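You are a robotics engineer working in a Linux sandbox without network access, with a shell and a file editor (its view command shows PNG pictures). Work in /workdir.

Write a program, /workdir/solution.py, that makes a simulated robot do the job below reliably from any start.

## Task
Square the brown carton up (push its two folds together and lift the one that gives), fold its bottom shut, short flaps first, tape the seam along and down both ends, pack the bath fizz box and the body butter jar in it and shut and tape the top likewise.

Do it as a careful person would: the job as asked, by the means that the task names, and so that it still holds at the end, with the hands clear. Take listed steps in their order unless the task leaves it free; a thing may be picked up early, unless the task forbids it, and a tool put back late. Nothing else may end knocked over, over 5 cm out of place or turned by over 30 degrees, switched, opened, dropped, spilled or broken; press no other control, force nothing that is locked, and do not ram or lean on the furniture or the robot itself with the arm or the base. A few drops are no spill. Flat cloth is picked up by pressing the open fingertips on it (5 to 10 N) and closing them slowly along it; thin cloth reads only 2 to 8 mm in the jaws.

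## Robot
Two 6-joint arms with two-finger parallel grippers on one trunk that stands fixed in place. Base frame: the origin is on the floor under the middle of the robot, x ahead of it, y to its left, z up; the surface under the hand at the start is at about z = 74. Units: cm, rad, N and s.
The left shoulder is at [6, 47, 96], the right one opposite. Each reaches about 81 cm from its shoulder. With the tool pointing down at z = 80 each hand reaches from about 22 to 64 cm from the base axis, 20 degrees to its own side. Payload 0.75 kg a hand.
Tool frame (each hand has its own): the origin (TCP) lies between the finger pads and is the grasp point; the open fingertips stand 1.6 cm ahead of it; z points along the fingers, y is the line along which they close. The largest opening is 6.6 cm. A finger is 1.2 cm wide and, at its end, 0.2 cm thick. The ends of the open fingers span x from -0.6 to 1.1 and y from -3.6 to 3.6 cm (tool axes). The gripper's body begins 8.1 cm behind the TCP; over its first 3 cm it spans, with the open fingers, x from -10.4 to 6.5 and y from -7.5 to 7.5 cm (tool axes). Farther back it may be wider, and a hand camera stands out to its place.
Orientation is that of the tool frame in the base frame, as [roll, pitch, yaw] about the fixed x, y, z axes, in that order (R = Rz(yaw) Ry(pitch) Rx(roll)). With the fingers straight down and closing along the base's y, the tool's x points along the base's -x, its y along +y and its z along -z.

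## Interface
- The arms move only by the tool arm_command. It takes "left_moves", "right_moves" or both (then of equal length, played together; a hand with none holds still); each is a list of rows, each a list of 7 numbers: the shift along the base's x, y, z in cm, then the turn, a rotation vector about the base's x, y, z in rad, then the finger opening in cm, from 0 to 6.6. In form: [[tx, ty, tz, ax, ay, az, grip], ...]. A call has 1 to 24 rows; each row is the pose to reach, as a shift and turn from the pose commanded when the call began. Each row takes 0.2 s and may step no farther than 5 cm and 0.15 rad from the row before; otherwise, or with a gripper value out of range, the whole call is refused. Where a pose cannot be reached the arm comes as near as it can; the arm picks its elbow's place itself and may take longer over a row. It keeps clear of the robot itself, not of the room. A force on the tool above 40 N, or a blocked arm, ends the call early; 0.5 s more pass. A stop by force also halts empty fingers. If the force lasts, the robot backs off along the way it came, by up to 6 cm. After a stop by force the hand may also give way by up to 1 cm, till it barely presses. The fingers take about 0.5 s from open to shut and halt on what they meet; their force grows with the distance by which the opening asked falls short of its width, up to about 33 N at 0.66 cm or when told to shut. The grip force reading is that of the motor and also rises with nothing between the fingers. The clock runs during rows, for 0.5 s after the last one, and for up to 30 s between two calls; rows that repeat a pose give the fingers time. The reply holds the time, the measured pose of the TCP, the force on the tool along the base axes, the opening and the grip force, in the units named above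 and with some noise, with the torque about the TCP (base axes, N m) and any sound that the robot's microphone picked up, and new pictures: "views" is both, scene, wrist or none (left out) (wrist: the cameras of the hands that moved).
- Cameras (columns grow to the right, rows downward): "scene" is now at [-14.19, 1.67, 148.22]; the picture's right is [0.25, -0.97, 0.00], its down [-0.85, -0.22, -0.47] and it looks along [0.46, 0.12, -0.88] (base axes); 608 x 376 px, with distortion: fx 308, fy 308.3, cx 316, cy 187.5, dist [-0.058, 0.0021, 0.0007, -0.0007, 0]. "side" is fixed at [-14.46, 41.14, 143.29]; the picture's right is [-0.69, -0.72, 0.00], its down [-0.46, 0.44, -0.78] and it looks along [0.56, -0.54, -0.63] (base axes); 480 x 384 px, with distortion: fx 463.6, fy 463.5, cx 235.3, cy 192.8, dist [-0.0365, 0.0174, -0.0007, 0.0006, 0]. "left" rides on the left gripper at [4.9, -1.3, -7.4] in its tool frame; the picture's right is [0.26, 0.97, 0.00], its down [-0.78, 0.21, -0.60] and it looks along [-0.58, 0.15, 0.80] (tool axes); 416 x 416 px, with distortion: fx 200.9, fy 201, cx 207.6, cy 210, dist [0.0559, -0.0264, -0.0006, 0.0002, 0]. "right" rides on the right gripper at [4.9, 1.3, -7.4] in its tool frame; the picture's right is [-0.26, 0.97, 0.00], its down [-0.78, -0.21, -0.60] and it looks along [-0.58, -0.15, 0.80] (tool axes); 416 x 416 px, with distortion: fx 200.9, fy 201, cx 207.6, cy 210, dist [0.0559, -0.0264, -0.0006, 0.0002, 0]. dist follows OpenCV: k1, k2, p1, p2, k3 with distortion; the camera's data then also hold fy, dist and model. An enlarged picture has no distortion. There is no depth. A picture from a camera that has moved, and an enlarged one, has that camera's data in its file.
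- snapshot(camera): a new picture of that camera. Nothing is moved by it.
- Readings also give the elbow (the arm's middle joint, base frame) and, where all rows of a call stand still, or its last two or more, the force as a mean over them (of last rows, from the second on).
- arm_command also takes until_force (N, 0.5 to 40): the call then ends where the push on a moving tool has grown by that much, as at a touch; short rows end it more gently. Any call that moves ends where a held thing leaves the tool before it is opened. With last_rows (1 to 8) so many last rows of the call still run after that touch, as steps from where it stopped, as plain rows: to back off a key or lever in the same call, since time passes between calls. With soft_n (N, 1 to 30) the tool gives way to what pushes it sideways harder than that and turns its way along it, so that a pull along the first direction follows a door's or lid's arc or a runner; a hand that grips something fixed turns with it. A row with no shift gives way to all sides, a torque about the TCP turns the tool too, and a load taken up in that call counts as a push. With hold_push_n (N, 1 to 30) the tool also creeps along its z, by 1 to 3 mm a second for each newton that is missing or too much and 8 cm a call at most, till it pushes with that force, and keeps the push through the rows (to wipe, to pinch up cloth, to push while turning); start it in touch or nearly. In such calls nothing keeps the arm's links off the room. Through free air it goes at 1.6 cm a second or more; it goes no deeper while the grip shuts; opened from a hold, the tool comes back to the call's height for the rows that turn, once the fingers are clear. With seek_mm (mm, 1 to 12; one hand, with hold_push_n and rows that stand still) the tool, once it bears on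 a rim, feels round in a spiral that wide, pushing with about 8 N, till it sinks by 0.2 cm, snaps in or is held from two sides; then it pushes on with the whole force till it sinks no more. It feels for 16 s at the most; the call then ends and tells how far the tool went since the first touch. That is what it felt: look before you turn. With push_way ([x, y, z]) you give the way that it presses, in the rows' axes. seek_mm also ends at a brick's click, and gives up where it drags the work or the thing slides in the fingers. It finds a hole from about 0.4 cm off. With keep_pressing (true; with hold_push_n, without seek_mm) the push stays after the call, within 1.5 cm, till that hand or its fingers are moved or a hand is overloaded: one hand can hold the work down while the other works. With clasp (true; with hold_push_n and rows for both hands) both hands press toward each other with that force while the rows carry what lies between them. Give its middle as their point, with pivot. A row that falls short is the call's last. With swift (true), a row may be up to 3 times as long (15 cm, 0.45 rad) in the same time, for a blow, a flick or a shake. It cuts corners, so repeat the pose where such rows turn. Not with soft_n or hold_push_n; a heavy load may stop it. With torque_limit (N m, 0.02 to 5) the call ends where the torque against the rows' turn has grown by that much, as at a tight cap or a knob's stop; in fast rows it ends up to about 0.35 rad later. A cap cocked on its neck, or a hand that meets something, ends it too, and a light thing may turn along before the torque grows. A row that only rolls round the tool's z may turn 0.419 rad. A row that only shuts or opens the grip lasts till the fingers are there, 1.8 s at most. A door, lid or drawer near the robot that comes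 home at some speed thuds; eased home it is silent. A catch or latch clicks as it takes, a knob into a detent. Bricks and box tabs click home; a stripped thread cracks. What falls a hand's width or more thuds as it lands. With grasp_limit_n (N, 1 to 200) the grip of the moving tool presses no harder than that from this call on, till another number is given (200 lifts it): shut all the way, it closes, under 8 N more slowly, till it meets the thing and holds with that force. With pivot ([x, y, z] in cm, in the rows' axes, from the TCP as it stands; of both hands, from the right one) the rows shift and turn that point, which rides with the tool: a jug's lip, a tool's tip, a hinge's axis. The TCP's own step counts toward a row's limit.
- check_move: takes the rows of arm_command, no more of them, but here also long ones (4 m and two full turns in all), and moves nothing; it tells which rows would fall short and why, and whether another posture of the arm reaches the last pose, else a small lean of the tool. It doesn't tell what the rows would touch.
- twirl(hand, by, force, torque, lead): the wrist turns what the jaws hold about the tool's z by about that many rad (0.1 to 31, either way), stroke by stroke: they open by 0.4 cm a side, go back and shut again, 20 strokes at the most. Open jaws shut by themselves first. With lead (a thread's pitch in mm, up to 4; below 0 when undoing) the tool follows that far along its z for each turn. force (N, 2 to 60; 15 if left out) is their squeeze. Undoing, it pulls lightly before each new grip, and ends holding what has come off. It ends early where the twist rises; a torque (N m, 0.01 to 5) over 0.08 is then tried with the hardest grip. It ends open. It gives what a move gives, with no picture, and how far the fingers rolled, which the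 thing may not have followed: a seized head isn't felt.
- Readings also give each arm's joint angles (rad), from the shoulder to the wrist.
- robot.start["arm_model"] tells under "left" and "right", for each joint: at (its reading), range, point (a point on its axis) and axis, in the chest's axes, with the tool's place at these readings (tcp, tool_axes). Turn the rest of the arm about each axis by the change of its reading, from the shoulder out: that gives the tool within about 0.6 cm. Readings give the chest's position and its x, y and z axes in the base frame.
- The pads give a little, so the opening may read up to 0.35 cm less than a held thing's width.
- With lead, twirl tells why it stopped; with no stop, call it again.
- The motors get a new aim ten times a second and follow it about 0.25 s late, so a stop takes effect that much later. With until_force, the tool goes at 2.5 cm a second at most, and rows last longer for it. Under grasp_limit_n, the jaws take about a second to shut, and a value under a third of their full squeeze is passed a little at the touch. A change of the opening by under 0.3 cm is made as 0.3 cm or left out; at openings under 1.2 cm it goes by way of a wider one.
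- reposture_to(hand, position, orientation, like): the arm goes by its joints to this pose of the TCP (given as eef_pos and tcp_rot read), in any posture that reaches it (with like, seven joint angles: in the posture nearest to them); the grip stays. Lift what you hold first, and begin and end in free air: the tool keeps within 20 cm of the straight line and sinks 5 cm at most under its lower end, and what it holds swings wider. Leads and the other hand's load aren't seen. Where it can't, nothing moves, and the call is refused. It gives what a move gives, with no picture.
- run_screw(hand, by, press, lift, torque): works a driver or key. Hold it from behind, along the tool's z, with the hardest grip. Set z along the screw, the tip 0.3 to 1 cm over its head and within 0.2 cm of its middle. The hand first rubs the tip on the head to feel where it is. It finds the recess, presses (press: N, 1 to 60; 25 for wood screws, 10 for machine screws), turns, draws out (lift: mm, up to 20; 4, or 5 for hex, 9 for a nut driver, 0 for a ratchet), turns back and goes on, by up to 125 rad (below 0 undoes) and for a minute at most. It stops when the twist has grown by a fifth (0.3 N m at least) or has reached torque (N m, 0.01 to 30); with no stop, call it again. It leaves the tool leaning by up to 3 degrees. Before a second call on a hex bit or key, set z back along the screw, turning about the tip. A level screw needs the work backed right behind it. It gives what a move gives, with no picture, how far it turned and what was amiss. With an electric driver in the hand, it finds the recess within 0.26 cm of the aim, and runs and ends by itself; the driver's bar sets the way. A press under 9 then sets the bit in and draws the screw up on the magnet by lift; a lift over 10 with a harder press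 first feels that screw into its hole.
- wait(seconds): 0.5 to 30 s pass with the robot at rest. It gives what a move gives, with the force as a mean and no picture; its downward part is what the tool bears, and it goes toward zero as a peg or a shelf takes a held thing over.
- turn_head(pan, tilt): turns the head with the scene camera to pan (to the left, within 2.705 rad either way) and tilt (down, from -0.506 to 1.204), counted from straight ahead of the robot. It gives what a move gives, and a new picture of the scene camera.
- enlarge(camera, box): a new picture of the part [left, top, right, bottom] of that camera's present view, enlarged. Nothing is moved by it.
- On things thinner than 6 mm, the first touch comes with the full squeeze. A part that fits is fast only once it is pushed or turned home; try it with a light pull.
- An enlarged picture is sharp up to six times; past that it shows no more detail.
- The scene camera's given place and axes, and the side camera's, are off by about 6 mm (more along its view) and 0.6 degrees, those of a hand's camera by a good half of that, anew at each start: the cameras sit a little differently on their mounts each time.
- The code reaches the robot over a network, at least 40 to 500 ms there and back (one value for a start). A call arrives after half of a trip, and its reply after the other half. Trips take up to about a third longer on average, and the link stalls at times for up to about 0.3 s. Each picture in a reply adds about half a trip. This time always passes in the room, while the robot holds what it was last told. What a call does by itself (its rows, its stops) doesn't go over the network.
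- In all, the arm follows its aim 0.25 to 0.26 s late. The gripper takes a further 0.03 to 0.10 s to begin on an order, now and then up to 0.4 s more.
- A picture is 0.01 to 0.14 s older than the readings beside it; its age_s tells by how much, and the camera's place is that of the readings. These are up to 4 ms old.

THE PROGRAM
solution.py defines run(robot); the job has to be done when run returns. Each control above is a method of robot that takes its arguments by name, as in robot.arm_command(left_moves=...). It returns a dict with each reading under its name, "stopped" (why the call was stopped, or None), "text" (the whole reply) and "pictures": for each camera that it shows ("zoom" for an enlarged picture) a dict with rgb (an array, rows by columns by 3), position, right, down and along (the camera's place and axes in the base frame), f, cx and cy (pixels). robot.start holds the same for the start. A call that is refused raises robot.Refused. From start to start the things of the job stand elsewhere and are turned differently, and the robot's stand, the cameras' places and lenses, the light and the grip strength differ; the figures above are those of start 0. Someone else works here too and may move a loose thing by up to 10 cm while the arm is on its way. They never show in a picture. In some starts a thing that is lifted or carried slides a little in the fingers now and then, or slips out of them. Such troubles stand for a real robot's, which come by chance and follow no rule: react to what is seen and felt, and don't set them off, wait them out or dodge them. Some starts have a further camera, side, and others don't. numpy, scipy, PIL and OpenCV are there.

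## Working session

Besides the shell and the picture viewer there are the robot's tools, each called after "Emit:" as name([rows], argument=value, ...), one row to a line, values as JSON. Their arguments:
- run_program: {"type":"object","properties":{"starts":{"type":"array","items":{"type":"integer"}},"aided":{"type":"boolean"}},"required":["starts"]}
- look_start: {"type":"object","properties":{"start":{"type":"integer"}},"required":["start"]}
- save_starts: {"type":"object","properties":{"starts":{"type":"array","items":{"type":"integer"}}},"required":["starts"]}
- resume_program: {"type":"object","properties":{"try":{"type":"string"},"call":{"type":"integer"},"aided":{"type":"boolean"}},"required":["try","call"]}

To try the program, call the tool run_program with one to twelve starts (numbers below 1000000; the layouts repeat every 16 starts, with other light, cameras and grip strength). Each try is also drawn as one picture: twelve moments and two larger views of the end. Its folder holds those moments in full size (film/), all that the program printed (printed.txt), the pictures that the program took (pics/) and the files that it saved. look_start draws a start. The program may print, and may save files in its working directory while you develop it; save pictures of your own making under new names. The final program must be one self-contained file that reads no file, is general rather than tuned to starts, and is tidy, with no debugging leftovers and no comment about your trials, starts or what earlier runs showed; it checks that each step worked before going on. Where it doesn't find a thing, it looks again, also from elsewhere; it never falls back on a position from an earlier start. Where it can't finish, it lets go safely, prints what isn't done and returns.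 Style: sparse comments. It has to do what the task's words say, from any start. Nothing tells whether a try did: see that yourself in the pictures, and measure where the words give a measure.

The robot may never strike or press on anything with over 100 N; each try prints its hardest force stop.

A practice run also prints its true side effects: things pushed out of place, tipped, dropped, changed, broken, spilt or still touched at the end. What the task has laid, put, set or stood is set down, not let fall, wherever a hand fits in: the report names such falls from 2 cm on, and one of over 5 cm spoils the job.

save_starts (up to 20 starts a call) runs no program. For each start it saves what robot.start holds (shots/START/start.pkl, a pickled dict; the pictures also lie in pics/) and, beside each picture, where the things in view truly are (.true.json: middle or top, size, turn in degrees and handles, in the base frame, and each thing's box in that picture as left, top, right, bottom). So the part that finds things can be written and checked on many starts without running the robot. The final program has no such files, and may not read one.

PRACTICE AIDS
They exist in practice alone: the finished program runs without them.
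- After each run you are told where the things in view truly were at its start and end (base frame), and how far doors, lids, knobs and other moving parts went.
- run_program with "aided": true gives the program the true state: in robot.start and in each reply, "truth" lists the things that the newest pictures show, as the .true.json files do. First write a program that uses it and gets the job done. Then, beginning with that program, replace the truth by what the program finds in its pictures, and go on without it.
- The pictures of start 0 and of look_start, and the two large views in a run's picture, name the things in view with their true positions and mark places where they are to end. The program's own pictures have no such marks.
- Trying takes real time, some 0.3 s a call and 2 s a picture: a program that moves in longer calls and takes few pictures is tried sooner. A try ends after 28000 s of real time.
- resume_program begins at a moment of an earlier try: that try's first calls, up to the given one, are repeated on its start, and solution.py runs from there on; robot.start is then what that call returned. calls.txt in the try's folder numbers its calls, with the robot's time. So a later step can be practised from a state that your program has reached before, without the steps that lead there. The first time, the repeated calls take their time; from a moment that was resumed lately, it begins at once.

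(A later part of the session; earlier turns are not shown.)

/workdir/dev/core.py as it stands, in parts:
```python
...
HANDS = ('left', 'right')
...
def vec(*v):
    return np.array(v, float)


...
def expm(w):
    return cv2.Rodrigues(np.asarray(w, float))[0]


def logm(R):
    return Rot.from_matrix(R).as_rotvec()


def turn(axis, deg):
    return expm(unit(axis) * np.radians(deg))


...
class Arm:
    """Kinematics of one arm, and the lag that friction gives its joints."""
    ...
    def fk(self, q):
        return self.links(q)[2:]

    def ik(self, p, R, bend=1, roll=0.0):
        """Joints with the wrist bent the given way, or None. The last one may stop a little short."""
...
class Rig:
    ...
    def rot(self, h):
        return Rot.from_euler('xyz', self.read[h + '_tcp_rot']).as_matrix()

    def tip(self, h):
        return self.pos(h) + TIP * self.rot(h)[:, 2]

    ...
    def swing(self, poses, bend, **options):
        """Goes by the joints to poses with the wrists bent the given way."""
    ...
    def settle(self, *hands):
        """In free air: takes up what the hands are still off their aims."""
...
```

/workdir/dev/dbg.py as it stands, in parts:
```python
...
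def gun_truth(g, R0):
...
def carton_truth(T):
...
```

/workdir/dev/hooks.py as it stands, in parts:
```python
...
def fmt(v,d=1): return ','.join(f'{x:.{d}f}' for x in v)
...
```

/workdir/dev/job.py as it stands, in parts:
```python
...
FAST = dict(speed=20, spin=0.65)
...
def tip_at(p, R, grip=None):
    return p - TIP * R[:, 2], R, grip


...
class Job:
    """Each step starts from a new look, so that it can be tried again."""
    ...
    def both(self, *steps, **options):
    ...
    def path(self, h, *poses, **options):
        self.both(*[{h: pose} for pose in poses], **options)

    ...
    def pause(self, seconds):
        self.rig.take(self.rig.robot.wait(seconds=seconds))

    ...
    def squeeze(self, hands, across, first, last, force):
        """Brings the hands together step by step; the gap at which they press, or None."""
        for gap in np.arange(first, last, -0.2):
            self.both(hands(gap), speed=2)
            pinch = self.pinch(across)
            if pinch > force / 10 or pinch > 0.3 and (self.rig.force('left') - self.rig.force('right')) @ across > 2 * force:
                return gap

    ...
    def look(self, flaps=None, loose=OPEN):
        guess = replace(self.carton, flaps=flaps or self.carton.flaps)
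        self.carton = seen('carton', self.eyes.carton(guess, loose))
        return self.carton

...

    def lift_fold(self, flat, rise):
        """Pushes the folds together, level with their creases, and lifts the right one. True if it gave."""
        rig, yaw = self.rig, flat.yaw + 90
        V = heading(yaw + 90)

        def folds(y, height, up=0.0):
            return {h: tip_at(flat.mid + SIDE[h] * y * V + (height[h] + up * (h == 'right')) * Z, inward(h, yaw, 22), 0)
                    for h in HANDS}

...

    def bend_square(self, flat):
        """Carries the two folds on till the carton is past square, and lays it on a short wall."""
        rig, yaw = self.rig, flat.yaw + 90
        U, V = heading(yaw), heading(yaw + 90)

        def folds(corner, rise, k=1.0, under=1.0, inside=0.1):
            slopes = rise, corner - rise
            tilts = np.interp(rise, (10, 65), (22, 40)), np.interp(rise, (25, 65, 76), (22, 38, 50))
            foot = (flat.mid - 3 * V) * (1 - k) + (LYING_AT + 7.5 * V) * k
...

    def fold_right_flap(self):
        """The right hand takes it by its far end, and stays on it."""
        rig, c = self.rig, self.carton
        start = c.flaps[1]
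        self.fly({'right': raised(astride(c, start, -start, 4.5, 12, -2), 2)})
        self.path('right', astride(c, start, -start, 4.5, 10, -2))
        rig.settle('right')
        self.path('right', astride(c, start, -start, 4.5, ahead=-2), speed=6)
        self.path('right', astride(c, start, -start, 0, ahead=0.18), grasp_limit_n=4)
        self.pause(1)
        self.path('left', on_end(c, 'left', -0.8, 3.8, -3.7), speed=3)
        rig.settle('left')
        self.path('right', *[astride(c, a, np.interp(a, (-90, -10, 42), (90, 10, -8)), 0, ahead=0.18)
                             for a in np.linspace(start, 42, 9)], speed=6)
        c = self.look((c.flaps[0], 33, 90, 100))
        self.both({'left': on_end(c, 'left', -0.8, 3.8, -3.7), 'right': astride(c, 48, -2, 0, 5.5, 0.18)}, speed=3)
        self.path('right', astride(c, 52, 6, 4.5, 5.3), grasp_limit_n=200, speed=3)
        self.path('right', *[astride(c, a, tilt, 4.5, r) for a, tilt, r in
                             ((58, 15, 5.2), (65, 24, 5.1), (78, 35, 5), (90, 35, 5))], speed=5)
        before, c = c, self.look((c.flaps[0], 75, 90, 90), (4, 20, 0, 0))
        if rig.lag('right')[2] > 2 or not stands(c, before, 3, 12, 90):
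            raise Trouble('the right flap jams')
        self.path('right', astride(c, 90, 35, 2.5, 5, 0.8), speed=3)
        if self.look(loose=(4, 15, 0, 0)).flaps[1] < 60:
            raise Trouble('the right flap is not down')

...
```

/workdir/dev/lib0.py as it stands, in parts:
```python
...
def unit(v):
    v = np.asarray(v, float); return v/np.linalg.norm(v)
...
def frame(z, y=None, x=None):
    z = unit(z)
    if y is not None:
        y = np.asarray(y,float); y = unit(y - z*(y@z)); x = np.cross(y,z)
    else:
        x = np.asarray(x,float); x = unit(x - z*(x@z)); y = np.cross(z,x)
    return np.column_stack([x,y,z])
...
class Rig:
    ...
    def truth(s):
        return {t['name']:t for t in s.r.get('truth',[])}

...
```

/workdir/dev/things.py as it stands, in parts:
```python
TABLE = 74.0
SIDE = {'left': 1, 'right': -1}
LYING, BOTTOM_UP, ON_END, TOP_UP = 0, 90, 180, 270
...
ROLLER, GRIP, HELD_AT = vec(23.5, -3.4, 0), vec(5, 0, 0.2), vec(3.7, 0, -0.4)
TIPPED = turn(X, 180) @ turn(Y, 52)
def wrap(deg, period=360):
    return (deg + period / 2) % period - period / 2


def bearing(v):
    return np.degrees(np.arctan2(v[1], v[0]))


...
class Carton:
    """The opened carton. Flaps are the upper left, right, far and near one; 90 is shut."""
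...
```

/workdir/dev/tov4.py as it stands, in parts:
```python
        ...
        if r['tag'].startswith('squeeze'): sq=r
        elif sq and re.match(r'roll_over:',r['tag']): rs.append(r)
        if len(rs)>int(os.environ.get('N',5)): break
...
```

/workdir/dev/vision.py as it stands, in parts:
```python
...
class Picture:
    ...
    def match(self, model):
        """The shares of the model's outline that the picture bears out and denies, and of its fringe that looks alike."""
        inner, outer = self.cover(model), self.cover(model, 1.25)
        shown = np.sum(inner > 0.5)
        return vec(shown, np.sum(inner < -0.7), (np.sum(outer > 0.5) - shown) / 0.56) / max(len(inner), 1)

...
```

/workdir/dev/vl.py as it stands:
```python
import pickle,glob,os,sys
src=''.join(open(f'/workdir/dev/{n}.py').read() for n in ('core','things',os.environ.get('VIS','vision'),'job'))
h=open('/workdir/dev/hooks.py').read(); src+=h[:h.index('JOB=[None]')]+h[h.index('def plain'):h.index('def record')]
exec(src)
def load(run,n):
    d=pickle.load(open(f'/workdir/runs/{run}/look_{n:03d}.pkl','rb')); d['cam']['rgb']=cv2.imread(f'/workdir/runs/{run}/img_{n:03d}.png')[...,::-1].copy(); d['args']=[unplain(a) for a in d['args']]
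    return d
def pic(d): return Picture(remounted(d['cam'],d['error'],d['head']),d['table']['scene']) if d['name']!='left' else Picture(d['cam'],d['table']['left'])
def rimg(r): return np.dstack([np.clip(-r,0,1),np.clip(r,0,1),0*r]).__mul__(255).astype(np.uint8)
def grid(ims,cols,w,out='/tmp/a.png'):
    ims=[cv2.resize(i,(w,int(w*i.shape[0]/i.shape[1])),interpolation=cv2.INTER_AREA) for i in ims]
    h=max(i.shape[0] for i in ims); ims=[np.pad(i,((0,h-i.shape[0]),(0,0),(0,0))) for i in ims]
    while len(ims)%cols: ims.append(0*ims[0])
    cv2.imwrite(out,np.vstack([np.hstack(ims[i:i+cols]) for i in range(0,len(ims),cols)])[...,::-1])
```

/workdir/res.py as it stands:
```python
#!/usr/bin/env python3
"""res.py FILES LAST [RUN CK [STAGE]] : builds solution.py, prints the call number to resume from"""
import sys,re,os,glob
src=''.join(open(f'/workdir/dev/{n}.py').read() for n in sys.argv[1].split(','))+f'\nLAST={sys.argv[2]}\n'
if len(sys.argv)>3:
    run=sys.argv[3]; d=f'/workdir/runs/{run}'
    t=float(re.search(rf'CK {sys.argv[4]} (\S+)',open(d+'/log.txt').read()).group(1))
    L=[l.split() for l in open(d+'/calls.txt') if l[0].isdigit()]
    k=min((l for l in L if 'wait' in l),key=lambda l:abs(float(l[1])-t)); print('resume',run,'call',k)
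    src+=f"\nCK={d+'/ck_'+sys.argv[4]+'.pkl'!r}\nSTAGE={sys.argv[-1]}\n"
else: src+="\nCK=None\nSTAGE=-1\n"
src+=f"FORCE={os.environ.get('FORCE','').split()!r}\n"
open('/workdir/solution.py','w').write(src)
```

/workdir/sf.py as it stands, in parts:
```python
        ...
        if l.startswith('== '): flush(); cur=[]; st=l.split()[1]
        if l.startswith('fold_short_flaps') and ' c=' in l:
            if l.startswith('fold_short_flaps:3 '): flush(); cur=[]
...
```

```bash
cd /workdir && cp dev/job.py dev/job_081.py && cp dev/vision.py dev/vision_081.py && cat > dev/x.py <<'E'

def tov_line(rig):
    t=carton_truth(truth(rig)); R=t.R.copy()
    if R[1,2]<0: R[:,2]*=-1; R[:,0]*=-1
    Q=rig.rot('right')
    return f"{fmt(((rig.tip('left')-t.c)@R)[:2])} {fmt(((rig.tip('right')-t.c)@R)[:2])} a{np.degrees(np.arcsin(Q[:,1]@R[:,2])):.0f} t{np.degrees(np.arcsin(R[2,2])):.0f} r{wrap(bearing(Q[:,1]@R),180):.0f}".replace('0.','.')
def trial(self,name,ll=(30,25,25,48),rl=(-12,-9,15,20),lup=0,lx=0,op=6.6,force=20,pause=0,fast=False,ryaw=0):
    rig=self.rig; start=self.look(); first=BOTTOM_UP; goal=Carton(vec(35.5,-6,TABLE),-18,TOP_UP); angle=180; grasp=vec(1,0,0); thumb=17
    outline = np.array([(u, 0, z) for u in (-4.5, 11.9) for z in (-10.85, 10.85)])
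    lean={'left':ll,'right':rl}
    def hands(share, lift, gap, end=goal):
        k = share
        A = turn(Z, start.yaw + (end.yaw - start.yaw) * share)
        Q = A @ turn(Y, first + angle * k)
        mid = start.mid + (end.mid - start.mid) * share + (lift - (outline @ Q[2]).min()) * Z + Q @ grasp
        mid += vec(39 - mid[0], 0, 2) * np.interp(k, (0, 0.5, 0.7, 1), (0, 0.7, 0.7, 0)) * min(4 * share, 1)
        poses = {}
        for h in HANDS:
            pivot = h == 'left'
            x = -Z if pivot else A @ turn(Y, thumb + angle * k) @ Z
            out, t = SIDE[h] * A @ Y, np.radians(np.interp(k, (0, 0.1, 0.85, 1), lean[h]))
            wall = out * (7.87 + gap + 0.6 * abs(np.sin(t)))
            poses[h] = tip_at(mid + wall + pivot*vec(lx,0,lup), turn(Z,0 if pivot else ryaw)@frame(x * np.sin(t) - out * np.cos(t), x=x), 0 if pivot else op)
        return poses
    rig.swing(hands(0, 6, 5), -1, **FAST)
    self.both(hands(0, 0, 3.5)); rig.settle(*HANDS)
    self.both(hands(0, 0, 1.2), speed=4)
    gap = self.squeeze(lambda gap: hands(0, 0, gap), start.V, 0.4, -3, force)
    out=[name]
    self.both(hands(0, 3, gap), speed=4); out.append(tov_line(rig))
    K=np.linspace(0, 1, 19)[1:7]
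    L=lambda k:np.interp(k, (0.3, 0.5, 0.8, 1), (3, 7, 4, 3.1))
    for ks in K.reshape(-1, 6 if fast else 3):
        self.both(*[hands(k, L(k), gap) for k in ks], speed=14 if fast else 6, spin=0.65 if fast else 0.35); out.append(tov_line(rig))
        if pause: self.pause(pause); out.append('P '+tov_line(rig))
    self.both(*[hands(k, L(k), gap) for k in K[::-1][1:]],hands(0,3,gap), speed=6, spin=0.35); out.append('B '+tov_line(rig))
    self.both(hands(0,0,gap),speed=3); self.both(hands(0,0,3),speed=3); self.both(hands(0,6,5))
    print(' | '.join(out))
def turn_over(self):
    for name,k in EXP:
        try: trial(self,name,**k)
        except Trouble as e: print(name,e)
Job.turn_over=turn_over
EXP=[('base',dict(pause=3)),('fast',dict(fast=True)),('lup1',dict(lup=1.3)),('lean10',dict(ll=(12,12,12,48))),('op4',dict(op=4)),('lx-1',dict(lx=-1)),('lx+1',dict(lx=1)),('yaw+4',dict(ryaw=4)),('yaw-4',dict(ryaw=-4)),('f14',dict(force=14)),('base',{})]
E
./res.py core,things,vision,job,hooks,x 7 081_start45 6
```

```text
resume 081_start45 call ['486', '828.0', 's', 'wait']
```

Emit:
resume_program(try="081_start45", call=486, aided=true)

```text
start 45: the program ran to its end; ended at 1167 s after 234 calls; force stops 1, the hardest at 40 N; side effects: none; picture: runs/085_start45/film.png
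truly, at the start (base frame, cm): brown carton middle [32.7, -9.8, 74.2], turned -60.0 degrees; bath fizz box middle [43.3, 35.2, 77.4], turned -11.0 degrees; brown carton inside top [29.5, -11.7, 81.8], turned -60.0 degrees; body butter jar middle [41.1, 26.4, 77.6], turned -14.0 degrees; brown carton left wall middle [31.1, -7.2, 74.8], turned to 2.0 degrees (shut 90.0, open 0.0); brown carton left bottom flap middle [24.5, -11.1, 74.8], turned to 0.0 degrees (shut 90.0, open 0.0); brown carton front bottom flap middle [25.6, -13.9, 74.2], turned to 0.0 degrees (shut 90.0, open 0.0); brown carton back wall middle [40.2, -22.8, 75.1], turned to 178.0 degrees (shut 90.0, open 0.0); brown carton back bottom flap middle [33.2, -26.9, 75.1], turned to 0.0 degrees (shut 90.0, open 0.0); brown carton left top flap middle [37.8, -3.3, 74.8], turned to 0.0 degrees (shut 90.0, open 0.0); brown carton front top flap middle [39.7, -5.7, 74.2], turned to 0.0 degrees (shut 90.0, open 0.0); brown carton back top flap middle [47.3, -18.7, 75.1], turned to 0.0 degrees (shut 90.0, open 0.0); order board middle [42.1, 30.5, 74.4], turned -14.0 degrees; red tape gun middle [41.3, -44.6, 76.9], turned 10.0 degrees
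truly, at the end (base frame, cm): brown carton middle [37.4, -0.1, 85.8], turned 162.0 degrees; bath fizz box middle [43.3, 35.2, 77.4], turned -11.0 degrees; brown carton inside top [35.0, -7.4, 89.6], turned 162.0 degrees; body butter jar middle [41.1, 26.4, 77.6], turned -14.0 degrees; brown carton back wall middle [32.0, -14.5, 85.9], turned to 92.6 degrees (shut 90.0, open 0.0); brown carton front bottom flap middle [36.2, -3.7, 90.2], turned to 89.7 degrees (shut 90.0, open 0.0); brown carton back bottom flap middle [33.2, -10.8, 90.2], turned to 89.7 degrees (shut 90.0, open 0.0); brown carton right bottom flap middle [28.2, -5.3, 89.8], turned to 89.7 degrees (shut 90.0, open 0.0); brown carton front top flap middle [37.3, -0.6, 77.8], turned to 7.9 degrees (shut 90.0, open 0.0); brown carton left bottom flap middle [41.3, -9.2, 89.8], turned to 89.7 degrees (shut 90.0, open 0.0); brown carton back top flap middle [32.0, -14.5, 77.8], turned to -0.5 degrees (shut 90.0, open 0.0); brown carton right wall middle [24.6, -4.0, 85.9], turned to 87.4 degrees (shut 90.0, open 0.0); brown carton left wall middle [44.9, -10.6, 85.9], turned to 87.4 degrees (shut 90.0, open 0.0); brown carton right top flap middle [24.6, -4.0, 78.1], turned to -0.3 degrees (shut 90.0, open 0.0); brown carton left top flap middle [44.9, -10.6, 78.1], turned to 0.1 degrees (shut 90.0, open 0.0); red tape gun middle [42.1, -45.0, 76.9], turned 7.0 degrees
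truly, parts that move: brown carton left wall turns from 90 (shut) to 0 (open) degrees: 2 at the start, 2 to 135 on the way, 87.4 at the end; brown carton left bottom flap turns from 90 (shut) to 0 (open) degrees: 0 at the start, 0 to 98.7 on the way, 89.7 at the end; brown carton front bottom flap turns from 90 (shut) to 0 (open) degrees: 0 at the start, -97.9 to 90.3 on the way, 89.7 at the end; brown carton back wall turns from 90 (shut) to 0 (open) degrees: 178 at the start, 45 to 178 on the way, 92.6 at the end; brown carton back bottom flap turns from 90 (shut) to 0 (open) degrees: 0 at the start, -94.9 to 90.3 on the way, 89.7 at the end; brown carton left top flap turns from 90 (shut) to 0 (open) degrees: 0 at the start, 0 to 0.2 on the way, 0.1 at the end; brown carton front top flap turns from 90 (shut) to 0 (open) degrees: 0 at the start, 0 to 18.6 on the way, 7.9 at the end; brown carton back top flap turns from 90 (shut) to 0 (open) degrees: 0 at the start, -3.7 to 5.8 on the way, -0.5 at the end
base | -.3,-.9 -.0,1.1 a4 t-10 r17 | 1.1,-.4 .8,1.8 a1 t-9 r17 | P 1.1,-.4 .8,1.8 a1 t-9 r17 | 2.9,.1 1.8,2.1 a-1 t-2 r18 | P 3.0,.1 1.8,2.1 a-1 t-2 r18 | B -.4,-.9 -.0,1.0 a4 t-11 r17
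fast | .3,-.9 .1,1.2 a4 t-10 r17 | 3.2,.3 2.0,2.3 a-1 t-1 r18 | B -.1,-.8 .1,1.1 a4 t-10 r17
lup1 | .1,-1.8 .3,1.1 a4 t-7 r17 | .7,-.7 1.1,2.0 a1 t-6 r17 | 2.0,-.2 2.2,2.3 a-1 t-1 r18 | B -.2,-1.9 .3,1.1 a4 t-9 r17
lean10 | .2,.9 .2,1.4 a2 t-4 r17 | .4,.6 1.0,2.3 a2 t-6 r17 | .4,.6 1.7,.9 a2 t-3 r47 | B .3,.8 2.0,-.9 a4 t3 r23
op4 | .9,-1.1 .3,1.1 a1 t-10 r17 | 1.5,-.2 1.0,2.1 a2 t-9 r17 | 3.2,.4 2.1,2.5 a-0 t-2 r18 | B .9,-1.0 .2,1.1 a2 t-10 r17
lx-1 | -.5,-1.3 .0,1.1 a4 t-10 r17 | .6,-.7 .9,2.0 a2 t-12 r17 | 2.9,.2 2.0,2.5 a-1 t-3 r18 | B -.6,-1.2 .1,1.1 a3 t-10 r17
lx+1 | 2.1,-1.1 .3,1.2 a4 t-10 r17 | 1.8,-.1 1.1,2.2 a2 t-8 r17 | 3.4,.5 2.1,2.7 a-1 t-1 r17 | B 1.5,-.8 .3,1.2 a4 t-10 r17
yaw+4 | 1.9,-1.1 .5,1.2 a4 t-10 r17 | 2.2,-.1 1.3,2.2 a2 t-6 r17 | 3.3,.4 2.4,2.6 a-1 t-1 r17 | B 1.4,-1.1 .5,1.1 a4 t-10 r16
yaw-4 | .0,-1.6 .3,1.2 a4 t-10 r17 | .5,-.5 1.1,2.2 a2 t-11 r17 | 2.7,.2 2.2,2.7 a-0 t-3 r18 | B -.1,-1.3 .3,1.2 a3 t-10 r17
f14 stopped in row 5 (right hand): the force on the tool passed its limit at 40 N (the readings are from after the stop); the commanded pose is now the measured one
base | .5,-1.2 .3,1.4 a4 t-11 r17 | 1.9,-.0 1.2,2.3 a2 t-10 r17 | 3.3,.6 2.2,2.7 a-1 t-2 r18 | B .3,-1.4 .3,1.3 a4 t-11 r17
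done
```

```bash
cd /workdir && head -c 600 dev/off.py; echo; head -c 500 dev/tips.py; echo; cat > dev/joff.py <<'E'
import sys; sys.path.insert(0,'/workdir/dev')
from vl import *
st=pickle.load(open('/workdir/shots/0/start.pkl','rb')); A=Arm(st,'right')
def data(run):
    segs=[];cur=[]
    for l in open(f'/workdir/runs/{run}/truth.jsonl'):
        r=json.loads(l); R=r['r']
        held=re.match('tape|swing_gun|lay_gun|take_gun',r['tag']) and 1.5<R['right_opening']<3.5 and R['right_gripper_force']>25
        if r['tag'].startswith('take_gun') and not held and cur: segs.append(cur);cur=[]
        if not held: continue
        T={x['name']:x for x in r['truth']}
        Q=Rot.from_euler('xyz',R['right_tcp_rot']).as_matrix(); m=gun_truth(T,Q@TIPPED)
        if m is None: continue
        lag=np.linalg.norm(vec(*R['right_eef_pos'])-r['aim']['right'][0])
        cur.append((np.array(R['right_joint angles'])[A.used],vec(*R['right_eef_pos']),Q,m,r['tag'],lag))
    return segs+[cur]
if __name__=='__main__':
  print('hand',A.hand)
  for run in sys.argv[1:]:
    for seg in data(run):
        seg=[s for s in seg if s[5]<0.7]
        if len(seg)<8: continue
        def res(x,free=1):
            out=[]
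            for q,p,Q,(o,G),tag,_ in seg:
                p0,Q0=A.fk(q); p1,Q1=A.fk(q+free*np.radians(x[:6])); p1=p+p1-p0
                G0=TIPPED@expm(np.radians(x[9:])); out+=[*(p1+Q1@(x[6:9]-G0@HELD_AT)-o)/0.1,*np.degrees(logm(Q1@G0@G.T))/0.7]
            return np.r_[out,x[:6]/3]
        a=least_squares(lambda x:res(x,0),np.zeros(12),loss='soft_l1'); b=least_squares(res,np.zeros(12),loss='soft_l1')
        f=lambda s:(np.sqrt(np.mean(s.fun[:-6].reshape(-1,2,3)**2,(0,2)))*(0.1,0.7)).round(2)
        print(run,len(seg),'before',f(a),'after',f(b),'dq',fmt(b.x[:6]),'grasp',fmt(b.x[6:]))
E
python3 dev/joff.py 081_start45 081_start40 079_start40 081_start46 081_start47 075_start34 081_start38 081_start43 079_start36
```

```text
"""offline helpers"""
import sys,pickle,glob,os,time,warnings,numpy as np
warnings.simplefilter('ignore'); os.chdir('/workdir'); sys.path.insert(0,'/workdir')
exec(''.join(open(f'/workdir/dev/{n}.py').read() for n in('core','things','vision')))
h=open('/workdir/dev/hooks.py').read(); exec(h[h.index("WALLS=("):h.index("JOB=[None]")]); exec(h[h.index("def unplain"):h.index("def record")])
np.set_printoptions(precision=2,suppress=True,linewidth=200)
def looks(run):
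    for f in sorted(glob.glob(f'{run}/look_*.pkl')):
        d=pickle.load(open(f,'rb')); d['file']=f.replace('look_','img_').replace
exec(open('/workdir/dev/off.py').read())
run=sys.argv[1]; ims=[]
L={int(d['file'][-7:-4]):d for d in looks('runs/'+run)}
for n in map(int,sys.argv[2:]):
    d=L[n]; cam=remounted(d['cam'],d['error'],{k:np.array(v) for k,v in d['head'].items()}) if d['name']!='left' else d['cam']
    im=d['cam']['rgb'].copy(); r=d['read']
    for h in HANDS:
        p=vec(*r[h+'_eef_pos']); R=Rot.from_euler('xyz',r[h+'_tcp_rot']).as_matrix(); o=r[h+'_opening']
        for s in(-1,1):
            pts=project(cam,[
hand 19.97166743163925
081_start45 62 before [0.72 5.12] after [0.42 4.15] dq -1.5,-0.5,0.3,4.4,-0.8,-0.0 grasp 0.2,0.1,-0.2,-2.3,1.0,-0.2
079_start40 12 before [0.82 4.99] after [0.53 3.64] dq -1.7,0.4,-1.9,4.8,4.1,-0.0 grasp 0.5,-0.4,0.1,-1.7,-1.2,0.4
081_start46 23 before [0.65 6.44] after [0.56 6.14] dq -1.0,-1.0,1.0,2.5,-1.3,-0.0 grasp 0.2,0.0,-0.2,-1.3,-0.2,-0.4
081_start47 25 before [0.55 6.25] after [0.55 6.07] dq -0.2,-0.6,0.4,0.6,-1.0,-0.0 grasp -0.1,0.1,-0.3,-2.5,-0.3,0.4
081_start47 24 before [0.58 6.43] after [0.59 6.17] dq -0.2,-0.5,0.1,0.7,-0.8,-0.0 grasp 0.1,0.1,-0.0,-2.2,-0.9,0.9
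075_start34 57 before [0.87 5.78] after [0.53 5.58] dq 1.6,0.0,0.2,-2.8,-2.2,-0.0 grasp -0.5,0.2,-0.0,-0.4,-9.1,1.0
075_start34 24 before [0.8  6.73] after [0.55 6.38] dq 1.4,-0.0,0.7,-2.9,-2.0,0.0 grasp -0.4,0.1,-0.4,-0.9,-0.9,-0.4
081_start38 40 before [0.6  5.03] after [0.46 4.93] dq 0.6,0.5,-0.0,-1.0,-1.2,-0.0 grasp -0.3,0.4,-0.5,-0.6,-0.5,-0.5
081_start38 24 before [0.66 6.19] after [0.52 5.99] dq 0.8,0.1,0.6,-0.9,-1.8,-0.0 grasp -0.4,0.3,-0.5,0.6,-1.0,0.1
081_start43 24 before [0.55 6.26] after [0.54 6.09] dq -0.2,-0.4,0.7,0.9,-1.4,-0.0 grasp -0.2,0.1,-0.4,1.5,-0.6,-1.7
081_start43 24 before [0.54 5.95] after [0.53 5.85] dq -0.3,-0.1,0.2,1.0,-0.8,-0.0 grasp 0.1,0.1,-0.7,1.0,-3.7,-1.8
079_start36 28 before [0.76 6.13] after [0.55 6.01] dq -1.2,-0.4,-0.3,2.6,1.4,0.0 grasp 0.1,-0.1,-0.0,0.4,0.5,-1.6
```

```bash
cd /workdir && sed -i "s/seg=\[s for s in seg if s\[5\]<0.7\]/seg=[s for s in seg if s[5]<0.5 and re.match('tape|swing',s[4])]/" dev/joff.py && python3 dev/joff.py 081_start45 081_start40 081_start46 081_start47 075_start34 081_start38 081_start43 079_start36; python3 - <<'E'
import pickle
st=pickle.load(open('/workdir/shots/0/start.pkl','rb')); print({k:v for k,v in st['pictures']['right'].items() if k!='rgb'}); print(st['arm_model']['right'])
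E
```

```text
hand 19.97166743163925
081_start45 38 before [0.67 3.28] after [0.21 1.46] dq -1.4,-0.3,0.0,4.5,-0.7,0.0 grasp 0.3,0.1,-0.2,-2.4,0.9,0.1
081_start46 15 before [0.47 2.28] after [0.15 1.68] dq -1.0,-0.7,0.6,2.7,-0.9,0.0 grasp 0.2,-0.0,-0.4,-1.3,-0.1,-0.4
081_start47 16 before [0.19 1.92] after [0.16 1.69] dq -0.1,-0.6,0.4,0.3,-1.1,0.0 grasp -0.1,0.1,-0.3,-3.0,-0.2,0.3
081_start47 16 before [0.23 1.96] after [0.2  1.74] dq -0.2,-0.3,-0.3,0.4,-0.8,-0.0 grasp 0.3,0.2,-0.1,-2.7,-1.0,0.4
075_start34 42 before [0.84 4.9 ] after [0.42 4.56] dq 1.4,-0.0,-0.4,-3.4,-2.7,-0.0 grasp -0.1,0.7,0.1,-1.2,-9.5,0.6
075_start34 13 before [0.69 2.23] after [0.27 1.42] dq 1.0,0.0,0.6,-3.6,-2.2,-0.0 grasp -0.5,0.6,-0.4,-1.0,-0.4,0.2
081_start38 30 before [0.47 1.81] after [0.26 1.71] dq 0.5,0.9,-1.1,-1.1,-0.8,0.0 grasp -0.1,0.8,-0.5,-1.0,-0.3,-0.7
081_start38 15 before [0.48 1.38] after [0.22 1.13] dq 0.4,0.1,0.7,-1.4,-1.9,0.0 grasp -0.6,0.7,-0.6,0.6,-1.2,-0.2
081_start43 17 before [0.19 1.78] after [0.13 1.44] dq -0.3,-0.3,0.5,0.8,-1.3,0.0 grasp -0.2,0.2,-0.5,1.4,-0.6,-1.6
081_start43 15 before [0.2  2.14] after [0.15 1.9 ] dq -0.4,0.1,-0.1,0.7,-0.6,0.0 grasp 0.1,0.3,-0.8,1.0,-4.3,-2.1
079_start36 14 before [0.49 1.97] after [0.15 1.08] dq -1.0,0.0,-0.6,2.9,1.4,-0.0 grasp 0.1,-0.3,-0.3,0.4,0.3,-0.9
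{'position': array([ 32.44, -17.79, 108.37]), 'right': array([ 0.2556,  0.9667, -0.0094]), 'down': array([ 0.7815, -0.2008,  0.5908]), 'along': array([ 0.5693, -0.1583, -0.8068]), 'f': 200.9, 'cx': 207.6, 'cy': 210.0, 'fy': 201.0, 'dist': array([ 0.0559, -0.0264, -0.0006,  0.0002,  0.    ]), 'model': 'radial', 'age_s': 0.095}
{'at': [0.7292, 0.21485, 0.00017, 1.46084, 0.00175, 1.47882, 0.7271], 'range': [[-3.05433, 3.05433], [-1.81514, 1.22173], [0.0, 0.0], [0.03491, 3.10669], [-3.05433, 3.05433], [-1.8326, 2.19911], [-3.05433, 3.05433]], 'point': [[6.0, -47.0, -4.8], [6.0, -47.0, 0.0], [6.0, -47.0, 0.0], [15.11, -38.86, 28.04], [29.94, -25.61, 25.95], [37.36, -18.98, 24.9], [37.24, -19.06, 14.43]], 'axis': [[0.0, 0.0, 1.0], [-0.6663, 0.7457, 0.0], [0.0, 0.0, 0.0], [-0.6663, 0.7457, 0.0], [0.7416, 0.6626, -0.1047], [-0.6661, 0.7458, 0.0017], [-0.0109, -0.0074, -0.9999]], 'slides': [False, False, False, False, False, False, False], 'tcp': [37.15, -19.13, 4.93], 'tool_axes': [[-0.9999, -0.0011, 0.0101], [-0.0012, 1.0, -0.0074], [-0.0101, -0.0074, -0.9999]]}
```

```bash
cd /workdir && python3 - <<'E'
import sys; sys.path.insert(0,'dev')
from vl import *
ims=[]
for s in (1003,1044):
    st=pickle.load(open(f'/workdir/shots/{s}/start.pkl','rb'))
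    ims+=[cv2.resize(st['pictures'][k]['rgb'],None,fx=376/st['pictures'][k]['rgb'].shape[0],fy=376/st['pictures'][k]['rgb'].shape[0]) for k in ('scene','left','right')]
cv2.imwrite('/tmp/a.png',np.vstack([np.hstack(ims[:3]),np.hstack(ims[3:])])[...,::-1])
E
```

```text
(no output)
```

View /tmp/a.png

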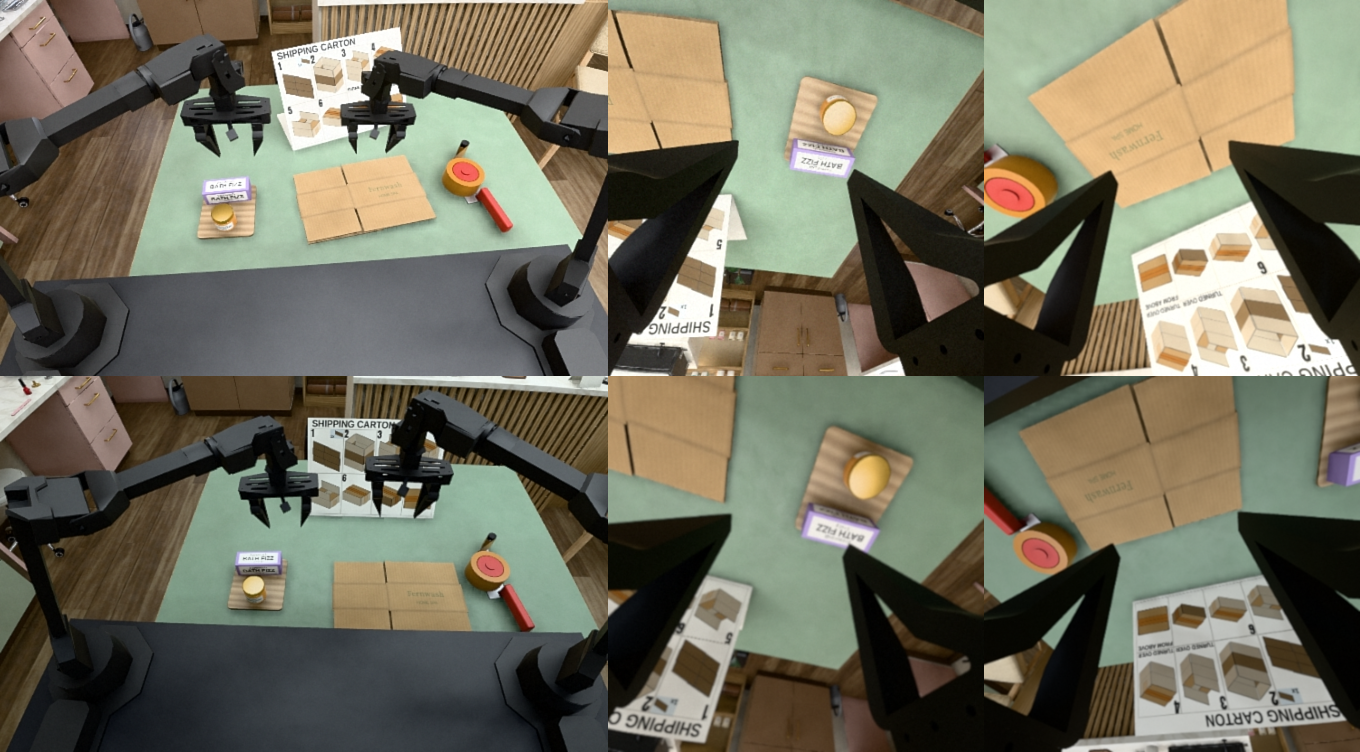

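```bash
cd /workdir && cat > dev/cov.py <<'E'
import sys; sys.path.insert(0,'/workdir/dev')
from vl import *
st=pickle.load(open('/workdir/shots/0/start.pkl','rb')); AR={h:Arm(st,h) for h in HANDS}; eye=vec(-14,1,148)
W={h:{} for h in HANDS}
for l in open('/workdir/runs/081_start43/truth.jsonl'):
    r=json.loads(l); t=r['tag'].split(':')[0]
    if t in('lift_fold','bend_square','roll_over','fold_short_flaps','fold_right_flap','tape','pack'):
        for h in HANDS:
            if r['r'][h+'_eef_pos'][2]<98 or t=='tape': W[h].setdefault(t,[]).append(np.array(r['r'][h+'_joint angles'])[AR[h].used])
def jac(f,n): f0=f(np.zeros(n)); return np.array([(f(np.eye(n)[i]*1e-3)-f0)/1e-3 for i in range(n)]).T
def tipJ(A,q):
    def f(x): p,R=A.fk(q+np.radians(x)); return p+1.6*R[:,2]
    return jac(f,6)
TJ={h:{t:np.array([tipJ(AR[h],q) for q in qs[::3]]) for t,qs in W[h].items()} for h in HANDS}
def report(h,C): return ' '.join(f"{t[:6]} {fmt(np.sqrt(np.einsum('nij,jk,nik->i',J,C[:6,:6],J)/len(J)),2)}" for t,J in TJ[h].items()).replace('0.','.')+' dq '+fmt(np.sqrt(np.diag(C)[:6]),2)
def cost(h,C): return sum(np.einsum('nij,jk,nik',J,C[:6,:6],J)/len(J) for J in TJ[h].values())
def tipsJ(A,q):
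    p0,_=A.fk(q); d=unit(p0-eye); e1=unit(np.cross(d,Z)); e2=np.cross(d,e1)
    def f(x):
        p,R=A.fk(q+np.radians(x[:6])); P=np.array([p+R@vec(0,s*3.4,1.6) for s in(-1,1)])-eye-x[6:9]; P=P@expm(np.radians(x[9:]))
        return (np.c_[P@e1,P@e2]/(P@d)[:,None]).ravel()*np.linalg.norm(p0-eye)
    return jac(f,12)/0.15
CAM={'left':(vec(4.9,-1.3,-7.4),vec(-.58,.15,.8)),'right':(vec(4.9,1.3,-7.4),vec(-.58,-.15,.8))}
def lineJ(A,q,h):
    def f(x):
        p,R=A.fk(q+np.radians(x[:6])); c=p+R@(CAM[h][0]+x[6:9]); n=unit(np.cross(vec(17.77,0,83.3)-c,Y)); return np.degrees(n@R@expm(np.radians(x[9:])))
    return jac(f,12)/0.3
if __name__=='__main__':
  rng=np.random.default_rng(0); h='right'; A=AR[h]
  for mode in('tips','line'):
    C=[]
    while len(C)<500:
        R=Rot.random(random_state=rng.integers(1e9)).as_matrix()
        p=rng.uniform((25,-45,88),(48,-8,108)) if mode=='tips' else rng.uniform((0,-30,92),(35,-8,115))
        q=A.ik(p,R,rng.choice((1,-1)))
        if q is None or R[2,2]>0.2 or q[2]<0.8: continue
        if mode=='tips':
            d=unit(p-eye)
            if abs(R[:,2]@d)>0.75 or abs(R[:,1]@d)>0.5 or (p+d*(74-p[2])/d[2])[0]>68: continue
            C.append((p,R,q,tipsJ(A,q)))
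        else:
            c=p+R@CAM[h][0]; n=unit(np.cross(vec(17.77,0,83.3)-c,Y)); a=R@CAM[h][1]
            if c[0]>17 or abs(a@n)>0.4 or a[2]>-0.4: continue
            C.append((p,R,q,lineJ(A,q,h)))
    H=np.diag(1/np.r_[[3]*6,([.15]*3+[.1]*3) if mode=='tips' else [.25]*3+[.3]*3]**2)
    for n in range(8):
        b=min(C,key=lambda c:cost(h,np.linalg.inv(H+c[3].T@c[3]))); H=H+b[3].T@b[3]
        print(mode,fmt(b[0],0),'z',fmt(b[1][:,2]),'q',fmt(b[2]),report(h,np.linalg.inv(H)) if n in(3,5,7) else '')
E
python3 dev/cov.py
```

```text
tips 43,-43,89 z -0.5,0.6,-0.6 q -0.2,0.6,1.5,-2.5,-1.8,0.8 
tips 27,-17,99 z -0.6,0.5,-0.6 q 0.5,0.2,1.8,0.9,1.6,-2.6 
tips 48,-17,91 z 1.0,0.2,-0.1 q 0.8,0.5,2.2,0.7,-1.1,2.9 
tips 28,-35,98 z 1.0,-0.3,0.1 q 1.4,0.2,2.8,1.6,-1.7,-0.6 lift_f .20,.19,.15 bend_s .22,.20,.20 roll_o .19,.17,.21 fold_s .17,.25,.25 fold_r .17,.22,.22 tape .24,.22,.24 dq 0.27,0.37,0.31,0.19,0.29,1.39
tips 33,-9,90 z 0.8,-0.5,0.1 q 1.4,0.9,1.4,-1.4,1.9,-1.1 
tips 30,-17,107 z 0.9,0.5,-0.1 q 1.3,-0.3,2.5,-2.0,0.9,1.3 lift_f .15,.12,.13 bend_s .16,.13,.17 roll_o .16,.12,.17 fold_s .15,.16,.21 fold_r .15,.14,.18 tape .17,.14,.20 dq 0.20,0.26,0.21,0.16,0.16,1.15
tips 48,-32,91 z 0.7,0.4,-0.5 q 0.2,0.1,2.4,-0.6,-0.5,1.8 
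tips 26,-37,105 z 0.3,0.8,-0.6 q -0.4,-0.7,2.5,-2.2,-1.4,-2.7 lift_f .12,.10,.11 bend_s .14,.11,.14 roll_o .14,.10,.13 fold_s .15,.13,.18 fold_r .14,.12,.16 tape .16,.11,.17 dq 0.18,0.21,0.14,0.14,0.14,1.02
line 10,-19,94 z -0.2,1.0,0.1 q 0.9,0.4,2.9,2.2,1.8,-1.0 
line 7,-24,100 z 0.2,0.8,-0.6 q 1.9,-1.0,2.8,2.4,-0.6,0.7 
line 4,-27,96 z 0.0,-1.0,-0.3 q 1.7,0.4,1.9,0.0,2.2,0.9 
line 19,-22,96 z -0.0,1.0,-0.1 q 0.4,-0.1,2.9,1.9,1.3,-0.6 lift_f .29,.20,.22 bend_s .27,.25,.29 roll_o .23,.22,.33 fold_s .23,.27,.35 fold_r .23,.26,.30 tape .29,.23,.34 dq 0.34,0.53,0.47,0.20,0.31,0.62
line 15,-9,113 z -0.2,0.2,-0.9 q 1.2,0.0,1.3,-2.8,-1.6,2.8 
line 4,-25,93 z 0.8,0.6,-0.2 q 2.6,0.1,2.7,2.0,-1.5,1.7 lift_f .15,.11,.17 bend_s .15,.13,.22 roll_o .15,.13,.24 fold_s .15,.15,.27 fold_r .15,.14,.24 tape .18,.14,.27 dq 0.19,0.36,0.26,0.19,0.22,0.37
line 18,-8,100 z -0.2,-0.4,-0.9 q 1.2,0.5,1.1,0.1,2.0,2.0 
line 7,-11,92 z 0.3,0.2,-0.9 q 1.7,0.0,2.1,2.7,-0.9,-1.9 lift_f .11,.09,.12 bend_s .11,.11,.16 roll_o .12,.11,.17 fold_s .14,.12,.20 fold_r .14,.12,.17 tape .15,.13,.20 dq 0.16,0.28,0.22,0.15,0.19,0.34
```

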